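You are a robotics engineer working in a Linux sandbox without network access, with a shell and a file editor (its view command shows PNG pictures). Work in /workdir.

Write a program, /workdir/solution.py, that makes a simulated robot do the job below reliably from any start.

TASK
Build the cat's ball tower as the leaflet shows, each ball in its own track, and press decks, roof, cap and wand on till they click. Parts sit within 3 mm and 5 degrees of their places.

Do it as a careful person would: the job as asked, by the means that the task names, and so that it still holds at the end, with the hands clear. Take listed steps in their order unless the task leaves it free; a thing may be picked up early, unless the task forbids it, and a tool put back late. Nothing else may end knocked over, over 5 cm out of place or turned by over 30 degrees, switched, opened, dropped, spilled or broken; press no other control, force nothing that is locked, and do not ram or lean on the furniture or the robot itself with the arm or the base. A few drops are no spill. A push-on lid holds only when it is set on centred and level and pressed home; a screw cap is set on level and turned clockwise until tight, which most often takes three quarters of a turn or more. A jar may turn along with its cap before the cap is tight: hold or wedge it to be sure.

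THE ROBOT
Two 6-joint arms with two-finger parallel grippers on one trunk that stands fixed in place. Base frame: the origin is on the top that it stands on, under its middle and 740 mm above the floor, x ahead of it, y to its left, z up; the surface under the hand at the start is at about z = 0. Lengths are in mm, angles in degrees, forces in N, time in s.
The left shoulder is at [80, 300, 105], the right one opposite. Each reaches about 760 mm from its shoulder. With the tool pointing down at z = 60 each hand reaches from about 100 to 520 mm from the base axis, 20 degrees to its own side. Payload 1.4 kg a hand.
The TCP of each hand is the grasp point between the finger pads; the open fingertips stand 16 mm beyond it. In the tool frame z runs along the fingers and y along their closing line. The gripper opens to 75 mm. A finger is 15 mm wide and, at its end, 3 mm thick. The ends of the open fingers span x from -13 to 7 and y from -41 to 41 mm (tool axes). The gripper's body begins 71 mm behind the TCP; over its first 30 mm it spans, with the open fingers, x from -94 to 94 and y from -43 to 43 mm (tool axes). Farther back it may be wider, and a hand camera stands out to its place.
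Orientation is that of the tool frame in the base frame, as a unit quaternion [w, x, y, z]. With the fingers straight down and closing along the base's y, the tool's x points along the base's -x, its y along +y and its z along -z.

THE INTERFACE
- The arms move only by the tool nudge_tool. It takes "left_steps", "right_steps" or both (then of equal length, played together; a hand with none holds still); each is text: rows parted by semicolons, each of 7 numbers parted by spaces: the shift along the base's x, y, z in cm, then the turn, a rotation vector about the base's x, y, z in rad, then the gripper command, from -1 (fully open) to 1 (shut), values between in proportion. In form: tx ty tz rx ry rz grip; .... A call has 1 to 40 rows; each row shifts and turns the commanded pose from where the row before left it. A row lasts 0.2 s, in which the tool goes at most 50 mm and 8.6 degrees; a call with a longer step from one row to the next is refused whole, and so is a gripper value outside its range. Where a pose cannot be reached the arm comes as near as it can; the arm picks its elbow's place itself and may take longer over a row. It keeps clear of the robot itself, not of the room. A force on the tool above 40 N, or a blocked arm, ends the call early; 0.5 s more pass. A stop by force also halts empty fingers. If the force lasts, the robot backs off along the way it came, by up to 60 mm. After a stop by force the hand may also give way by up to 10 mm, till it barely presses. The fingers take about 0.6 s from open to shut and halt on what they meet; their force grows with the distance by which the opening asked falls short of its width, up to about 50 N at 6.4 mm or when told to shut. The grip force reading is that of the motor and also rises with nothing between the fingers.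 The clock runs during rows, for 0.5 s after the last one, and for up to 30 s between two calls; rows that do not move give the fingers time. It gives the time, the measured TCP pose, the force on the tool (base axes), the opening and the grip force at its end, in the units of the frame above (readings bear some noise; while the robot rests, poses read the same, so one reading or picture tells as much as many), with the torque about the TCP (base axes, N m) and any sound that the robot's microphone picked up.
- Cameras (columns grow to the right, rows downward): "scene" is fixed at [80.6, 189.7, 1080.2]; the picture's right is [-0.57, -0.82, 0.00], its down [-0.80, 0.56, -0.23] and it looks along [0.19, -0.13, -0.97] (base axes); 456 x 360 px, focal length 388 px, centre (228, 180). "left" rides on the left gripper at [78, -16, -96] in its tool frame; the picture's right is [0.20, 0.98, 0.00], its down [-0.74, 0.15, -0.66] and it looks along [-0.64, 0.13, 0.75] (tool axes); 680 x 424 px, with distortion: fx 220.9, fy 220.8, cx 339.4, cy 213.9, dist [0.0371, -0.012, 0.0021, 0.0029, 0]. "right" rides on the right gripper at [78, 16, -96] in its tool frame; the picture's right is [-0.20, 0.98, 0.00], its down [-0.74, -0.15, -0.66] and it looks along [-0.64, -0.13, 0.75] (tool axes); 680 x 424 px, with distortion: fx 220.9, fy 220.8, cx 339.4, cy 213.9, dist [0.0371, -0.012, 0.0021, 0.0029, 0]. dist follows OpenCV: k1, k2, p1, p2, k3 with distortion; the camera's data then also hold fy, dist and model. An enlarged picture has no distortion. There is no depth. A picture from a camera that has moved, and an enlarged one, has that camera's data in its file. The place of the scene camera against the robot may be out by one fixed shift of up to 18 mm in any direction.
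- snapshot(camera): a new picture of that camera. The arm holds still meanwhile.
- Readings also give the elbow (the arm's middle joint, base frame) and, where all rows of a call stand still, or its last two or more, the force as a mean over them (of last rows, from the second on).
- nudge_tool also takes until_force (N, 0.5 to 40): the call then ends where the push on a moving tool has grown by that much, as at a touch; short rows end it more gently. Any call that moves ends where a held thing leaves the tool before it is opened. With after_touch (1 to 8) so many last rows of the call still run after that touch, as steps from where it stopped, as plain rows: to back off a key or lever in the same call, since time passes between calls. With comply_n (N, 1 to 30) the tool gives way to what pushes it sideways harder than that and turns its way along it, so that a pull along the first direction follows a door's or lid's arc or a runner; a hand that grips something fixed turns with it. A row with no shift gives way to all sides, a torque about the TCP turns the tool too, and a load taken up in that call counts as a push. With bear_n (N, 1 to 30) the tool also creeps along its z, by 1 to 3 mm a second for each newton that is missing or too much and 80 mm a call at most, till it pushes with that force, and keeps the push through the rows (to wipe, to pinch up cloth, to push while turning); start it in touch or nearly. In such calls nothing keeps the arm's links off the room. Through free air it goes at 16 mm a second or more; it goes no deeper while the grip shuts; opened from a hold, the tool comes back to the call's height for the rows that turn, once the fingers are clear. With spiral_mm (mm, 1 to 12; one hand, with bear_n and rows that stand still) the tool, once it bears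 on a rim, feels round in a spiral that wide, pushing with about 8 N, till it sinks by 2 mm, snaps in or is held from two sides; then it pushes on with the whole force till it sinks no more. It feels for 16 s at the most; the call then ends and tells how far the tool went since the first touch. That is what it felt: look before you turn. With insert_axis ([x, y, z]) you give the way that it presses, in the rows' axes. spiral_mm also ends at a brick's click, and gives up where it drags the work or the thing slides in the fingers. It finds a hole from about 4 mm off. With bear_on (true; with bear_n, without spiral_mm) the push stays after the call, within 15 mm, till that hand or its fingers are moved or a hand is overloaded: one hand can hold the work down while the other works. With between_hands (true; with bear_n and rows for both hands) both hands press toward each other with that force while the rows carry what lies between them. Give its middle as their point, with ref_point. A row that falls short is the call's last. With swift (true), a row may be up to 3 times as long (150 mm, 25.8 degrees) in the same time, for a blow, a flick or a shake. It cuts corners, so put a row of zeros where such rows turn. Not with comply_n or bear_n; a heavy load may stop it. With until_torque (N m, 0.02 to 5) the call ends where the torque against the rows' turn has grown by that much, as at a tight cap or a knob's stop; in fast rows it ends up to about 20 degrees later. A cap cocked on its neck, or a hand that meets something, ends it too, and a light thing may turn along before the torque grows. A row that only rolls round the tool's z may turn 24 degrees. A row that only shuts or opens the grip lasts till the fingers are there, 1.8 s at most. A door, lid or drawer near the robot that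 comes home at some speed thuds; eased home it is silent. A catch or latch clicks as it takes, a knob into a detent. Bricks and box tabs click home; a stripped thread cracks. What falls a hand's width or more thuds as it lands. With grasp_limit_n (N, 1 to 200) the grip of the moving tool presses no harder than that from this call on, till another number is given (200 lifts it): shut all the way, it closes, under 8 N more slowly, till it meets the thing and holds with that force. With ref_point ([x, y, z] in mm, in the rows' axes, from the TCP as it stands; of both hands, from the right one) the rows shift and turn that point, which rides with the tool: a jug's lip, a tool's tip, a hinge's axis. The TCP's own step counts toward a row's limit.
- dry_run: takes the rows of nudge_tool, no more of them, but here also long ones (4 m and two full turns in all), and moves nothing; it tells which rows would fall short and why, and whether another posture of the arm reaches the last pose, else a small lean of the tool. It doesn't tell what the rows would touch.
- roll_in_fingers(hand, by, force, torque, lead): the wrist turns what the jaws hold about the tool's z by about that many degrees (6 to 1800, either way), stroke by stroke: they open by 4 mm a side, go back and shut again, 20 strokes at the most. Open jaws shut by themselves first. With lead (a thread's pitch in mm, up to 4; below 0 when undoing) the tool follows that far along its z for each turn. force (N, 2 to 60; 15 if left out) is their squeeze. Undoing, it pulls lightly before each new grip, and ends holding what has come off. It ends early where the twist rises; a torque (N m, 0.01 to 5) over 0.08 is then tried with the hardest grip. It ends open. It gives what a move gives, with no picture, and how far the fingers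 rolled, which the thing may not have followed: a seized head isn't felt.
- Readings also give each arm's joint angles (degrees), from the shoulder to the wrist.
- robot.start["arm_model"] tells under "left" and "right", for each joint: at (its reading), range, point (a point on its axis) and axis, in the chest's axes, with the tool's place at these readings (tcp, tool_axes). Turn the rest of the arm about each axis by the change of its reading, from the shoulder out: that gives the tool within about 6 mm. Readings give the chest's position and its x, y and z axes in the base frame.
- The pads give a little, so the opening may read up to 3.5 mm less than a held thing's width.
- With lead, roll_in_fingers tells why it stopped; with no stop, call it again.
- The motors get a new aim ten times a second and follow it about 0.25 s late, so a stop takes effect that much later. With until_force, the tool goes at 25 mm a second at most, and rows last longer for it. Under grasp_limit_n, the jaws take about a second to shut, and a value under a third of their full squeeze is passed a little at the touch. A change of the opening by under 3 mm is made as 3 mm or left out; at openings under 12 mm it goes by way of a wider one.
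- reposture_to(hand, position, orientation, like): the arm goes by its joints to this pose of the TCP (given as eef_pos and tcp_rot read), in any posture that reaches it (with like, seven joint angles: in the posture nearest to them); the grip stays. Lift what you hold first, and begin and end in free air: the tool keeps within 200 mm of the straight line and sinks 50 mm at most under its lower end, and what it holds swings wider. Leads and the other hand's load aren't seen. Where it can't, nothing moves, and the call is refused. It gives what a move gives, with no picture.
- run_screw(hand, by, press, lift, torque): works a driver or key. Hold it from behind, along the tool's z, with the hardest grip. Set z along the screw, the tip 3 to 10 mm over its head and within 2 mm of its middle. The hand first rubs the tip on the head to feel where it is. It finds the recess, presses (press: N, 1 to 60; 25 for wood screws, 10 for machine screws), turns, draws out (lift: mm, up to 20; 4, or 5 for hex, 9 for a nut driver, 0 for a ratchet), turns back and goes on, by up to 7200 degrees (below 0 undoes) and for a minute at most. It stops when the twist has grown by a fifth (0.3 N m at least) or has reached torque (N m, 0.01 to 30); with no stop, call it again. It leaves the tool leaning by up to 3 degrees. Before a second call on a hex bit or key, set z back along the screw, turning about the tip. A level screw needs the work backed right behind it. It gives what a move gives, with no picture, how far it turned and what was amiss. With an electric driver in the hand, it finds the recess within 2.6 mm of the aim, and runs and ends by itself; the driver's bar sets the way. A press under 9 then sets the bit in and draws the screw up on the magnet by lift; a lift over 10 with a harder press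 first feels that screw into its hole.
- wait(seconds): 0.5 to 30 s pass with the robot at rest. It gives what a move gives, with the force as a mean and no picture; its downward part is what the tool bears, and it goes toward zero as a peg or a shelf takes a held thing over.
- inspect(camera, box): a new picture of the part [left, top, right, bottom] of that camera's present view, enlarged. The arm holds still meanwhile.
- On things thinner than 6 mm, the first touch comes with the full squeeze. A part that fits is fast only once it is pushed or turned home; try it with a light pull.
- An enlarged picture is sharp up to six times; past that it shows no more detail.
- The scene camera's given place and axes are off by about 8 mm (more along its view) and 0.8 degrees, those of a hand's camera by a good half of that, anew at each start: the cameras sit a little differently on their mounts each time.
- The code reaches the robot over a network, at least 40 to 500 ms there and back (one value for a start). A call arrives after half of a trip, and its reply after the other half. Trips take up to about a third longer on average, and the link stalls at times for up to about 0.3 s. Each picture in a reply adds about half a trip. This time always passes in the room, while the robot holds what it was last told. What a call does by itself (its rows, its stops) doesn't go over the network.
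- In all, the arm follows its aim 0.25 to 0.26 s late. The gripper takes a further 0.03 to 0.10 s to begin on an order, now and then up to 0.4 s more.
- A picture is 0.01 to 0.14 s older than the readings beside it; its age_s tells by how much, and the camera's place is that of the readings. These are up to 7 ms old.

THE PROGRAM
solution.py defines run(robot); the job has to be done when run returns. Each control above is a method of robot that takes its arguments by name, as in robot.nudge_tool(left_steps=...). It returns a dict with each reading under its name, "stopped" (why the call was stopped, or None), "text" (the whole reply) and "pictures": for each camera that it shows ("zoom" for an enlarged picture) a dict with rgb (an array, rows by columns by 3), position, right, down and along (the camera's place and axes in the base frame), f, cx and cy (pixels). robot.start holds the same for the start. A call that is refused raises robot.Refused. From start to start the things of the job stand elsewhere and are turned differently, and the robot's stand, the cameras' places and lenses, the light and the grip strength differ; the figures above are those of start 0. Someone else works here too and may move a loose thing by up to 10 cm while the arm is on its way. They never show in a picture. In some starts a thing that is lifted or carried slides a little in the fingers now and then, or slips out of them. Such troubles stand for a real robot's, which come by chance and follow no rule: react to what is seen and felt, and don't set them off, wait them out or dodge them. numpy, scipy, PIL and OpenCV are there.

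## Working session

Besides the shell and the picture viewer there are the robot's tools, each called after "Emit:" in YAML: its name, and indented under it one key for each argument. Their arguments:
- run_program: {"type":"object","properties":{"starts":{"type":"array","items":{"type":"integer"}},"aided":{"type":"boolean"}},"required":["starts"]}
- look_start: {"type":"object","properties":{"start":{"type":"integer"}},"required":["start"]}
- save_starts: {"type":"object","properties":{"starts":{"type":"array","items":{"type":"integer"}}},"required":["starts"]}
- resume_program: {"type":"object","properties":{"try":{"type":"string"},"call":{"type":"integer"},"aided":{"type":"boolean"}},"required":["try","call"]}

Start 0 reads:
clock: 0.0
left_eef_pos: [398.2, 295.2, 115.3]
left_tcp_rot: [-0.005, -0.002, 1.0, -0.004]
left_contact_force: [0.5, -0.5, -0.3]
left_wrist_torque: [-0.02, 0.02, 0.0]
left_grip_width: 75.0
left_grasp_force: 0.0
left_joint angles: [0.5, 25.3, 0.0, 75.9, 79.4, 89.5, 0.7]
left_elbow: [192.9, 299.0, 343.9]
right_eef_pos: [397.9, -295.0, 121.7]
right_tcp_rot: [-0.011, 0.002, 1.0, 0.005]
right_contact_force: [0.1, -0.3, 0.4]
right_wrist_torque: [-0.01, -0.01, 0.02]
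right_grip_width: 75.0
right_grasp_force: 0.1
right_joint angles: [0.5, 26.0, 0.0, 73.6, 81.7, 89.4, 0.7]
right_elbow: [195.9, -299.1, 342.0]
chest position: [0.2, 0.0, 105.1]
chest axes: [[1.0, 0.0, 0.0], [0.0, 1.0, 0.0], [0.0, 0.0, 1.0]]
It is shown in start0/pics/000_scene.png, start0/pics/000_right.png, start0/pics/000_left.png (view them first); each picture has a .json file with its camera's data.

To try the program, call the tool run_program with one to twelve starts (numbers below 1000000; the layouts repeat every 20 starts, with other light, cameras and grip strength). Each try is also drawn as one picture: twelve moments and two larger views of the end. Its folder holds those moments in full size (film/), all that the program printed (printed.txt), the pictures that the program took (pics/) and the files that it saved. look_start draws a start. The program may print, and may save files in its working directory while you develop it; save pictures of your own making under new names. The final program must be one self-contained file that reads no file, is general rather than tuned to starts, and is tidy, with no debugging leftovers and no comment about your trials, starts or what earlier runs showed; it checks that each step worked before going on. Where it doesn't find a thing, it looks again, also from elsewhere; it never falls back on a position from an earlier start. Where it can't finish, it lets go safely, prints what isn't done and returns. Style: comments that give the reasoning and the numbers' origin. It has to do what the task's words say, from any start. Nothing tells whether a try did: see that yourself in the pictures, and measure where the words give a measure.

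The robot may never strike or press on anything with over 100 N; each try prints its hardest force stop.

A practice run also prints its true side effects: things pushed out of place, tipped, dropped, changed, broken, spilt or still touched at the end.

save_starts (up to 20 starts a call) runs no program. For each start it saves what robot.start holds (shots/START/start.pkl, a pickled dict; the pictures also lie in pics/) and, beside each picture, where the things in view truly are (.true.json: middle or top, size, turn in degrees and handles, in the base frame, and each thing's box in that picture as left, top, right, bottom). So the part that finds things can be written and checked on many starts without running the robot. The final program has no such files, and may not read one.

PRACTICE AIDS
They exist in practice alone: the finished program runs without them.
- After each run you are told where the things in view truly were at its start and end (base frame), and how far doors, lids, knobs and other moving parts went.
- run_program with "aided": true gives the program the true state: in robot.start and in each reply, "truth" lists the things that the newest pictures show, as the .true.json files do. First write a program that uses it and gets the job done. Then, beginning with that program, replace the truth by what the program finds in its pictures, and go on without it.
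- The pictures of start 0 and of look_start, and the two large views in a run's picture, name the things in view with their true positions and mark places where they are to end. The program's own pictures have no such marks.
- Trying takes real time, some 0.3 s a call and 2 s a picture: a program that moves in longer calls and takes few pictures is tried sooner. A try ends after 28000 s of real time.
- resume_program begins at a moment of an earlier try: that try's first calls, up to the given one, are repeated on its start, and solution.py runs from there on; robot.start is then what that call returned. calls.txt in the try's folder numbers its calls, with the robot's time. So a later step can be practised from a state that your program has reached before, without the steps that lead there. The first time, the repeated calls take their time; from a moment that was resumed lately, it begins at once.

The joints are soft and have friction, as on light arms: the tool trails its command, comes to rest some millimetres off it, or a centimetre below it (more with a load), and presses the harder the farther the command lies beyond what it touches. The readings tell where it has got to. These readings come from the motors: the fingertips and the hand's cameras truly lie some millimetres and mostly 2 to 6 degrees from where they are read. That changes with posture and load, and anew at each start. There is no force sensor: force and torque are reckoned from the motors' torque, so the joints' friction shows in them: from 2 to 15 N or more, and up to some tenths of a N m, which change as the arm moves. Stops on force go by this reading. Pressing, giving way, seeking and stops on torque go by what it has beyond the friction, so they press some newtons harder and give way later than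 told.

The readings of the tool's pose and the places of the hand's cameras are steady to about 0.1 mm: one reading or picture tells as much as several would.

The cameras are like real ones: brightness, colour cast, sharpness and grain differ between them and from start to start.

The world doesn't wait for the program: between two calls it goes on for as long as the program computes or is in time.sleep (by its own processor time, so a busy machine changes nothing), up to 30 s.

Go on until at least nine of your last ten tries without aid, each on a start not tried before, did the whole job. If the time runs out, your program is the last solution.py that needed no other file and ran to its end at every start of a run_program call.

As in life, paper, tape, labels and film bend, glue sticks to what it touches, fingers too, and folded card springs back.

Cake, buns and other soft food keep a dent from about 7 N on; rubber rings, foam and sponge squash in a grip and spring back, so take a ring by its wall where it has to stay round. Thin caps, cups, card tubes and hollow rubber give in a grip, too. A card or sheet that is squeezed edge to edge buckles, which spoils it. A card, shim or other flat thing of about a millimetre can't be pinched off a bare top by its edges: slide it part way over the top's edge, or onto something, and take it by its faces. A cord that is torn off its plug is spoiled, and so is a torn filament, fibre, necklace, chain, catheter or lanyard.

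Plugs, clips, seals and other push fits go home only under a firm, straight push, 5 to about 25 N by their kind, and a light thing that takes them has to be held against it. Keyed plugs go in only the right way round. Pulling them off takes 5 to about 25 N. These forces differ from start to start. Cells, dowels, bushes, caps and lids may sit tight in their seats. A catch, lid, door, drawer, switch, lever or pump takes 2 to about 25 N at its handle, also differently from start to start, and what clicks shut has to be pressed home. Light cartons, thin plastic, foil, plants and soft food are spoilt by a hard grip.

```bash
cd /workdir; ls -laR . | head -50; cat start0/pics/*.json; nproc; free -g; python3 -V
```

```text
.:
total 16
drwxr-xr-x  4 agent agent 4096 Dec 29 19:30 .
drwxr-xr-x 22 root  root  4096 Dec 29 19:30 ..
drwxr-xr-x  2 agent agent 4096 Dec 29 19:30 pics
drwxr-xr-x  3 agent agent 4096 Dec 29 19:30 start0

./pics:
total 8
drwxr-xr-x 2 agent agent 4096 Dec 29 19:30 .
drwxr-xr-x 4 agent agent 4096 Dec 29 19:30 ..

./start0:
total 12
drwxr-xr-x 3 agent agent 4096 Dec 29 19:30 .
drwxr-xr-x 4 agent agent 4096 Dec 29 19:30 ..
drwxr-xr-x 2 agent agent 4096 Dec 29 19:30 pics

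./start0/pics:
total 1104
drwxr-xr-x 2 agent agent   4096 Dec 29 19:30 .
drwxr-xr-x 3 agent agent   4096 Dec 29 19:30 ..
-rw-r--r-- 1 agent agent    272 Jan  1  1970 000_left.json
-rw-r--r-- 1 agent agent 383335 Jan  1  1970 000_left.png
-rw-r--r-- 1 agent agent    273 Jan  1  1970 000_right.json
-rw-r--r-- 1 agent agent 421669 Jan  1  1970 000_right.png
-rw-r--r-- 1 agent agent    196 Jan  1  1970 000_scene.json
-rw-r--r-- 1 agent agent 302413 Jan  1  1970 000_scene.png
{"position": [320.6, 280.1, 213.0], "right": [-0.2054, 0.9787, -0.0076], "down": [0.7456, 0.1615, 0.6466], "along": [0.634, 0.1272, -0.7628], "f": 220.9, "cx": 339.4, "cy": 213.9, "fy": 220.8, "dist": [0.0371, -0.012, 0.0021, 0.0029, 0], "model": "radial", "age_s": 0.022}{"position": [321.9, -278.2, 220.1], "right": [0.2079, 0.9781, 0.0045], "down": [0.7524, -0.1628, 0.6382], "along": [0.625, -0.1293, -0.7698], "f": 220.9, "cx": 339.4, "cy": 213.9, "fy": 220.8, "dist": [0.0371, -0.012, 0.0021, 0.0029, 0], "model": "radial", "age_s": 0.018}{"position": [80.6, 189.7, 1080.2], "right": [-0.5719, -0.8203, 0.0], "down": [-0.7983, 0.5566, -0.2299], "along": [0.1886, -0.1315, -0.9732], "f": 387.9, "cx": 228.0, "cy": 180.0, "age_s": 0.113}2
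               total        used        free      shared  buff/cache   available
Mem:               3           0           3           0           0           3
Swap:              0           0           0
Python 3.13.15
```

View /workdir/start0/pics/000_scene.png

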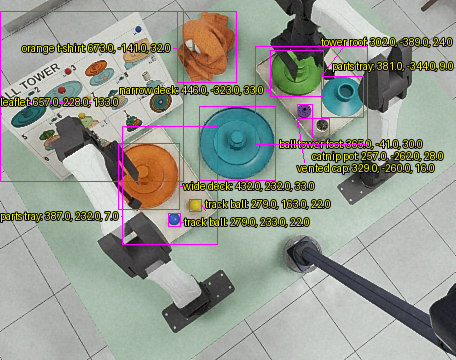

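View /workdir/start0/pics/000_right.png

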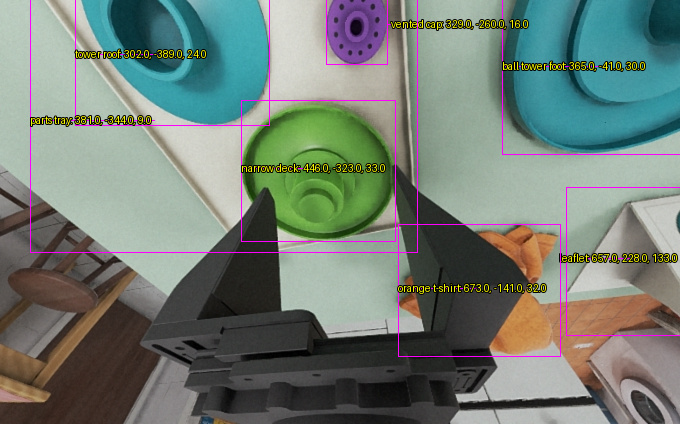

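View /workdir/start0/pics/000_left.png

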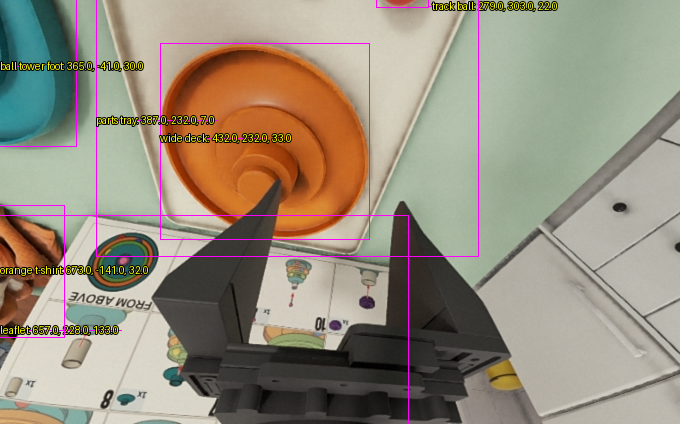

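Emit:
save_starts:
  starts: [0,1,2,3,4,5,6,7,8,9,10,11,12,13,14,15,16,17,18,19]

```text
shots/0: start.pkl, pics/000_scene.true.json, pics/000_right.true.json, pics/000_left.true.json
shots/1: start.pkl, pics/000_scene.true.json, pics/000_right.true.json, pics/000_left.true.json
shots/2: start.pkl, pics/000_scene.true.json, pics/000_right.true.json, pics/000_left.true.json
shots/3: start.pkl, pics/000_scene.true.json, pics/000_right.true.json, pics/000_left.true.json
shots/4: start.pkl, pics/000_scene.true.json, pics/000_right.true.json, pics/000_left.true.json
shots/5: start.pkl, pics/000_scene.true.json, pics/000_right.true.json, pics/000_left.true.json
shots/6: start.pkl, pics/000_scene.true.json, pics/000_right.true.json, pics/000_left.true.json
shots/7: start.pkl, pics/000_scene.true.json, pics/000_right.true.json, pics/000_left.true.json
shots/8: start.pkl, pics/000_scene.true.json, pics/000_right.true.json, pics/000_left.true.json
shots/9: start.pkl, pics/000_scene.true.json, pics/000_right.true.json, pics/000_left.true.json
shots/10: start.pkl, pics/000_scene.true.json, pics/000_right.true.json, pics/000_left.true.json
shots/11: start.pkl, pics/000_scene.true.json, pics/000_right.true.json, pics/000_left.true.json
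shots/12: start.pkl, pics/000_scene.true.json, pics/000_right.true.json, pics/000_left.true.json
shots/13: start.pkl, pics/000_scene.true.json, pics/000_right.true.json, pics/000_left.true.json
shots/14: start.pkl, pics/000_scene.true.json, pics/000_right.true.json, pics/000_left.true.json
shots/15: start.pkl, pics/000_scene.true.json, pics/000_right.true.json, pics/000_left.true.json
shots/16: start.pkl, pics/000_scene.true.json, pics/000_right.true.json, pics/000_left.true.json
shots/17: start.pkl, pics/000_scene.true.json, pics/000_right.true.json, pics/000_left.true.json
shots/18: start.pkl, pics/000_scene.true.json, pics/000_right.true.json, pics/000_left.true.json
shots/19: start.pkl, pics/000_scene.true.json, pics/000_right.true.json, pics/000_left.true.json
```

Emit:
look_start:
  start: 1

```text
clock: 0.0
left_eef_pos: [397.8, 294.3, 115.2]
left_tcp_rot: [-0.005, -0.002, 1.0, -0.005]
left_contact_force: [0.1, -0.2, -0.3]
left_wrist_torque: [0.03, 0.0, -0.03]
left_grip_width: 75.1
left_grasp_force: 0.0
left_joint angles: [0.6, 25.1, 0.0, 76.1, 79.3, 89.4, 0.7]
left_elbow: [192.0, 299.0, 343.9]
right_eef_pos: [397.9, -294.8, 122.8]
right_tcp_rot: [-0.009, 0.003, 1.0, 0.006]
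right_contact_force: [0.4, 1.3, 0.0]
right_wrist_torque: [-0.01, -0.04, 0.02]
right_grip_width: 75.1
right_grasp_force: 0.0
right_joint angles: [0.4, 25.7, 0.0, 73.6, 81.6, 89.3, 0.8]
right_elbow: [195.0, -298.9, 343.1]
chest position: [0.1, 0.0, 105.2]
chest axes: [[1.0, 0.0, 0.0], [0.0, 1.0, 0.0], [0.0, 0.0, 1.0]]
pictures: runs/002_start1/pics/000_scene.png, runs/002_start1/pics/000_right.png, runs/002_start1/pics/000_left.png
```

```bash
cd /workdir; ls shots/0 shots/0/pics; python3 - <<'E'
import pickle,json
s=pickle.load(open('shots/0/start.pkl','rb'))
for k,v in s.items():
    if k=='pictures':
        for c,p in v.items(): print(c,{a:(b.shape if hasattr(b,'shape') else b) for a,b in p.items()})
    else: print(k,':',v)
for c in ['scene','left','right']:
    print(c); 
    for t in json.load(open(f'shots/0/pics/000_{c}.true.json')): print('  ',t)
E
```

```text
shots/0:
pics
start.pkl

shots/0/pics:
000_left.json
000_left.png
000_left.true.json
000_right.json
000_right.png
000_right.true.json
000_scene.json
000_scene.png
000_scene.true.json
stopped : None
text : clock: 0.0
left_eef_pos: [398.2, 295.2, 115.3]
left_tcp_rot: [-0.005, -0.002, 1.0, -0.004]
left_contact_force: [0.5, -0.5, -0.3]
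left_wrist_torque: [-0.02, 0.02, 0.0]
left_grip_width: 75.0
left_grasp_force: 0.0
left_joint angles: [0.5, 25.3, 0.0, 75.9, 79.4, 89.5, 0.7]
left_elbow: [192.9, 299.0, 343.9]
right_eef_pos: [397.9, -295.0, 121.7]
right_tcp_rot: [-0.011, 0.002, 1.0, 0.005]
right_contact_force: [0.1, -0.3, 0.4]
right_wrist_torque: [-0.01, -0.01, 0.02]
right_grip_width: 75.0
right_grasp_force: 0.1
right_joint angles: [0.5, 26.0, 0.0, 73.6, 81.7, 89.4, 0.7]
right_elbow: [195.9, -299.1, 342.0]
chest position: [0.2, 0.0, 105.1]
chest axes: [[1.0, 0.0, 0.0], [0.0, 1.0, 0.0], [0.0, 0.0, 1.0]]
clock : 0.0
left_eef_pos : [398.2, 295.2, 115.3]
left_tcp_rot : [-0.005, -0.002, 1.0, -0.004]
left_contact_force : [0.5, -0.5, -0.3]
left_wrist_torque : [-0.02, 0.02, 0.0]
left_grip_width : 75.0
left_grasp_force : 0.0
left_joint angles : [0.5, 25.3, 0.0, 75.9, 79.4, 89.5, 0.7]
left_elbow : [192.9, 299.0, 343.9]
right_eef_pos : [397.9, -295.0, 121.7]
right_tcp_rot : [-0.011, 0.002, 1.0, 0.005]
right_contact_force : [0.1, -0.3, 0.4]
right_wrist_torque : [-0.01, -0.01, 0.02]
right_grip_width : 75.0
right_grasp_force : 0.1
right_joint angles : [0.5, 26.0, 0.0, 73.6, 81.7, 89.4, 0.7]
right_elbow : [195.9, -299.1, 342.0]
chest position : [0.2, 0.0, 105.1]
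chest axes : [[1.0, 0.0, 0.0], [0.0, 1.0, 0.0], [0.0, 0.0, 1.0]]
scene {'position': (3,), 'right': (3,), 'down': (3,), 'along': (3,), 'f': 387.9, 'cx': 228.0, 'cy': 180.0, 'age_s': 0.113, 'rgb': (360, 456, 3)}
right {'position': (3,), 'right': (3,), 'down': (3,), 'along': (3,), 'f': 220.9, 'cx': 339.4, 'cy': 213.9, 'fy': 220.8, 'dist': (5,), 'model': 'radial', 'age_s': 0.018, 'rgb': (424, 680, 3)}
left {'position': (3,), 'right': (3,), 'down': (3,), 'along': (3,), 'f': 220.9, 'cx': 339.4, 'cy': 213.9, 'fy': 220.8, 'dist': (5,), 'model': 'radial', 'age_s': 0.022, 'rgb': (424, 680, 3)}
arm_model : {'left': {'at': [0.48, 25.31, 0.0, 75.87, 79.44, 89.45, 0.69], 'range': [[-148.0, 173.0], [-88.0, 118.0], [0.0, 0.0], [2.0, 175.0], [-88.0, 88.0], [2.0, 178.0], [-118.0, 118.0]], 'point': [[60.0, 300.0, -40.9], [80.0, 299.8, 0.0], [80.0, 299.8, 0.0], [192.9, 298.9, 238.7], [444.8, 296.8, 250.1], [483.5, 296.5, 175.6], [443.7, 296.5, 140.8]], 'axis': [[0.0, 0.0, -1.0], [0.0083, 1.0, 0.0], [0.0, 0.0, 0.0], [0.0083, 1.0, 0.0], [0.0083, 1.0, 0.0], [0.9999, -0.0083, -0.0107], [0.0108, 0.0095, 0.9999]], 'slides': [False, False, False, False, False, False, False], 'tcp': [398.2, 295.1, 10.3], 'tool_axes': [[-0.9999, -0.0038, 0.0109], [-0.0039, 0.9999, -0.0095], [-0.0108, -0.0095, -0.9999]]}, 'right': {'at': [0.49, 25.97, 0.0, 73.57, 81.71, 89.4, 0.71], 'range': [[-148.0, 173.0], [-88.0, 118.0], [0.0, 0.0], [2.0, 175.0], [-88.0, 88.0], [2.0, 178.0], [-118.0, 118.0]], 'point': [[60.0, -300.0, -40.9], [80.0, -299.8, 0.0], [80.0, -299.8, 0.0], [195.6, -298.8, 237.4], [447.1, -296.7, 255.9], [485.0, -296.4, 181.1], [444.7, -296.4, 146.7]], 'axis': [[0.0, 0.0, 1.0], [-0.0085, 1.0, 0.0], [0.0, 0.0, 0.0], [-0.0085, 1.0, 0.0], [-0.0085, 1.0, 0.0], [-0.9997, -0.0085, 0.0219], [-0.022, 0.0103, -0.9997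]], 'slides': [False, False, False, False, False, False, False], 'tcp': [397.9, -294.9, 16.7], 'tool_axes': [[-0.9998, 0.004, 0.022], [0.0042, 0.9999, 0.0102], [-0.022, 0.0103, -0.9997]]}}
scene
   time_s
   things
left
   time_s
   things
right
   time_s
   things
```

```bash
cd /workdir; python3 - <<'E'
import pickle,json
for c in ['scene','left','right']:
    print(c); 
    for t in json.load(open(f'shots/0/pics/000_{c}.true.json'))['things']: print('  ',t)
E
python3 - <<'E'
import pickle, numpy as np
from PIL import Image
ims=[pickle.load(open(f'/workdir/shots/{i}/start.pkl','rb'))['pictures']['scene']['rgb'] for i in range(20)]
for k in range(2):
    rows=[np.hstack(ims[k*10+j*4:k*10+j*4+4]) if j<2 else np.hstack(ims[k*10+8:k*10+10]+[np.zeros_like(ims[0])]*2) for j in range(3)]
    Image.fromarray(np.vstack(rows)).save(f'/workdir/pics/mont{k}.png')
E
```

```text
scene
   {'name': 'ball tower foot', 'centre': [365.0, -41.0, 30.0], 'size': [221.0, 221.0, 60.0], 'yaw': -103.0, 'tilt': 0, 'foot_top_z': [0.0, 60.0], 'box': [199, 106, 275, 180]}
   {'name': 'track ball', 'centre': [279.0, 303.0, 22.0], 'size': [35.0, 35.0, 35.0], 'yaw': -90.0, 'tilt': 0, 'foot_top_z': [4.0, 39.0]}
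   {'name': 'track ball', 'centre': [279.0, 233.0, 22.0], 'size': [35.0, 35.0, 35.0], 'yaw': -90.0, 'tilt': 0, 'foot_top_z': [4.0, 39.0], 'box': [168, 213, 180, 226]}
   {'name': 'track ball', 'centre': [279.0, 163.0, 22.0], 'size': [35.0, 35.0, 35.0], 'yaw': -90.0, 'tilt': 0, 'foot_top_z': [4.0, 39.0], 'box': [189, 199, 201, 211]}
   {'name': 'catnip pot', 'centre': [257.0, -262.0, 28.0], 'size': [41.0, 41.0, 48.0], 'yaw': -89.0, 'tilt': 0, 'foot_top_z': [4.0, 52.0], 'box': [312, 118, 329, 137]}
   {'name': 'wide deck', 'centre': [432.0, 232.0, 33.0], 'size': [191.0, 191.0, 58.0], 'yaw': -90.0, 'tilt': 0, 'foot_top_z': [4.0, 62.0], 'box': [118, 143, 179, 209]}
   {'name': 'narrow deck', 'centre': [446.0, -323.0, 33.0], 'size': [161.0, 161.0, 58.0], 'yaw': -89.0, 'tilt': 0, 'foot_top_z': [4.0, 62.0], 'box': [270, 50, 323, 96]}
   {'name': 'tower roof', 'centre': [302.0, -389.0, 24.0], 'size': [130.0, 130.0, 40.0], 'yaw': -89.0, 'tilt': 0, 'foot_top_z': [4.0, 44.0], 'box': [321, 76, 363, 117]}
   {'name': 'vented cap', 'centre': [329.0, -260.0, 16.0], 'size': [42.0, 42.0, 23.0], 'yaw': -89.0, 'tilt': 0, 'foot_top_z': [4.0, 27.0], 'box': [297, 104, 312, 118]}
   {'name': 'parts tray', 'centre': [387.0, 232.0, 7.0], 'size': [240.0, 310.0, 13.0], 'yaw': -90.0, 'tilt': 0, 'foot_top_z': [0.0, 13.0], 'box': [122, 126, 217, 244]}
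   {'name': 'parts tray', 'centre': [381.0, -344.0, 9.0], 'size': [240.0, 310.0, 17.0], 'yaw': -89.0, 'tilt': 0, 'foot_top_z': [0.0, 17.0], 'box': [255, 46, 367, 144]}
   {'name': 'leaflet', 'centre': [657.0, 228.0, 133.0], 'size': [420.0, 193.0, 265.0], 'yaw': -90.0, 'tilt': 0, 'foot_top_z': [0.0, 265.0], 'box': [0, 11, 183, 181]}
   {'name': 'orange t-shirt', 'centre': [673.0, -141.0, 32.0], 'corners': [[572.0, -90.0, 4.0], [720.0, -258.0, 8.0], [772.0, -175.0, 2.0], [602.0, -41.0, 4.0]], 'top_z': 111.0, 'own_corners': [[594.0, -145.0, 1.0], [666.0, -137.0, 1.0], [722.0, -239.0, 1.0], [618.0, -64.0, 1.0]], 'lies_open': 0.21, 'neck': [757.0, -164.0, 5.0], 'box': [177, 11, 236, 82]}
left
   {'name': 'ball tower foot', 'centre': [365.0, -41.0, 30.0], 'size': [221.0, 221.0, 60.0], 'yaw': -103.0, 'tilt': 0, 'foot_top_z': [0.0, 60.0], 'box': [-20, -12, 76, 146]}
   {'name': 'track ball', 'centre': [279.0, 303.0, 22.0], 'size': [35.0, 35.0, 35.0], 'yaw': -90.0, 'tilt': 0, 'foot_top_z': [4.0, 39.0], 'box': [376, -16, 428, 7]}
   {'name': 'track ball', 'centre': [279.0, 233.0, 22.0], 'size': [35.0, 35.0, 35.0], 'yaw': -90.0, 'tilt': 0, 'foot_top_z': [4.0, 39.0]}
   {'name': 'track ball', 'centre': [279.0, 163.0, 22.0], 'size': [35.0, 35.0, 35.0], 'yaw': -90.0, 'tilt': 0, 'foot_top_z': [4.0, 39.0]}
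   {'name': 'catnip pot', 'centre': [257.0, -262.0, 28.0], 'size': [41.0, 41.0, 48.0], 'yaw': -89.0, 'tilt': 0, 'foot_top_z': [4.0, 52.0]}
   {'name': 'wide deck', 'centre': [432.0, 232.0, 33.0], 'size': [191.0, 191.0, 58.0], 'yaw': -90.0, 'tilt': 0, 'foot_top_z': [4.0, 62.0], 'box': [160, 43, 369, 239]}
   {'name': 'narrow deck', 'centre': [446.0, -323.0, 33.0], 'size': [161.0, 161.0, 58.0], 'yaw': -89.0, 'tilt': 0, 'foot_top_z': [4.0, 62.0]}
   {'name': 'tower roof', 'centre': [302.0, -389.0, 24.0], 'size': [130.0, 130.0, 40.0], 'yaw': -89.0, 'tilt': 0, 'foot_top_z': [4.0, 44.0]}
   {'name': 'vented cap', 'centre': [329.0, -260.0, 16.0], 'size': [42.0, 42.0, 23.0], 'yaw': -89.0, 'tilt': 0, 'foot_top_z': [4.0, 27.0]}
   {'name': 'parts tray', 'centre': [387.0, 232.0, 7.0], 'size': [240.0, 310.0, 13.0], 'yaw': -90.0, 'tilt': 0, 'foot_top_z': [0.0, 13.0], 'box': [96, -17, 478, 256]}
   {'name': 'parts tray', 'centre': [381.0, -344.0, 9.0], 'size': [240.0, 310.0, 17.0], 'yaw': -89.0, 'tilt': 0, 'foot_top_z': [0.0, 17.0]}
   {'name': 'leaflet', 'centre': [657.0, 228.0, 133.0], 'size': [420.0, 193.0, 265.0], 'yaw': -90.0, 'tilt': 0, 'foot_top_z': [0.0, 265.0], 'box': [-22, 215, 408, 447]}
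   {'name': 'orange t-shirt', 'centre': [673.0, -141.0, 32.0], 'corners': [[572.0, -90.0, 4.0], [720.0, -258.0, 8.0], [772.0, -175.0, 2.0], [602.0, -41.0, 4.0]], 'top_z': 111.0, 'own_corners': [[594.0, -145.0, 1.0], [666.0, -137.0, 1.0], [722.0, -239.0, 1.0], [618.0, -64.0, 1.0]], 'lies_open': 0.21, 'neck': [757.0, -164.0, 5.0], 'box': [-22, 205, 64, 337]}
right
   {'name': 'ball tower foot', 'centre': [365.0, -41.0, 30.0], 'size': [221.0, 221.0, 60.0], 'yaw': -103.0, 'tilt': 0, 'foot_top_z': [0.0, 60.0], 'box': [502, -17, 710, 154]}
   {'name': 'track ball', 'centre': [279.0, 303.0, 22.0], 'size': [35.0, 35.0, 35.0], 'yaw': -90.0, 'tilt': 0, 'foot_top_z': [4.0, 39.0]}
   {'name': 'track ball', 'centre': [279.0, 233.0, 22.0], 'size': [35.0, 35.0, 35.0], 'yaw': -90.0, 'tilt': 0, 'foot_top_z': [4.0, 39.0]}
   {'name': 'track ball', 'centre': [279.0, 163.0, 22.0], 'size': [35.0, 35.0, 35.0], 'yaw': -90.0, 'tilt': 0, 'foot_top_z': [4.0, 39.0]}
   {'name': 'catnip pot', 'centre': [257.0, -262.0, 28.0], 'size': [41.0, 41.0, 48.0], 'yaw': -89.0, 'tilt': 0, 'foot_top_z': [4.0, 52.0]}
   {'name': 'wide deck', 'centre': [432.0, 232.0, 33.0], 'size': [191.0, 191.0, 58.0], 'yaw': -90.0, 'tilt': 0, 'foot_top_z': [4.0, 62.0]}
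   {'name': 'narrow deck', 'centre': [446.0, -323.0, 33.0], 'size': [161.0, 161.0, 58.0], 'yaw': -89.0, 'tilt': 0, 'foot_top_z': [4.0, 62.0], 'box': [241, 100, 395, 241]}
   {'name': 'tower roof', 'centre': [302.0, -389.0, 24.0], 'size': [130.0, 130.0, 40.0], 'yaw': -89.0, 'tilt': 0, 'foot_top_z': [4.0, 44.0], 'box': [75, -15, 269, 125]}
   {'name': 'vented cap', 'centre': [329.0, -260.0, 16.0], 'size': [42.0, 42.0, 23.0], 'yaw': -89.0, 'tilt': 0, 'foot_top_z': [4.0, 27.0], 'box': [326, -16, 387, 64]}
   {'name': 'parts tray', 'centre': [387.0, 232.0, 7.0], 'size': [240.0, 310.0, 13.0], 'yaw': -90.0, 'tilt': 0, 'foot_top_z': [0.0, 13.0]}
   {'name': 'parts tray', 'centre': [381.0, -344.0, 9.0], 'size': [240.0, 310.0, 17.0], 'yaw': -89.0, 'tilt': 0, 'foot_top_z': [0.0, 17.0], 'box': [30, -16, 417, 252]}
   {'name': 'leaflet', 'centre': [657.0, 228.0, 133.0], 'size': [420.0, 193.0, 265.0], 'yaw': -90.0, 'tilt': 0, 'foot_top_z': [0.0, 265.0], 'box': [566, 187, 711, 335]}
   {'name': 'orange t-shirt', 'centre': [673.0, -141.0, 32.0], 'corners': [[572.0, -90.0, 4.0], [720.0, -258.0, 8.0], [772.0, -175.0, 2.0], [602.0, -41.0, 4.0]], 'top_z': 111.0, 'own_corners': [[594.0, -145.0, 1.0], [666.0, -137.0, 1.0], [722.0, -239.0, 1.0], [618.0, -64.0, 1.0]], 'lies_open': 0.21, 'neck': [757.0, -164.0, 5.0], 'box': [398, 224, 560, 356]}
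```

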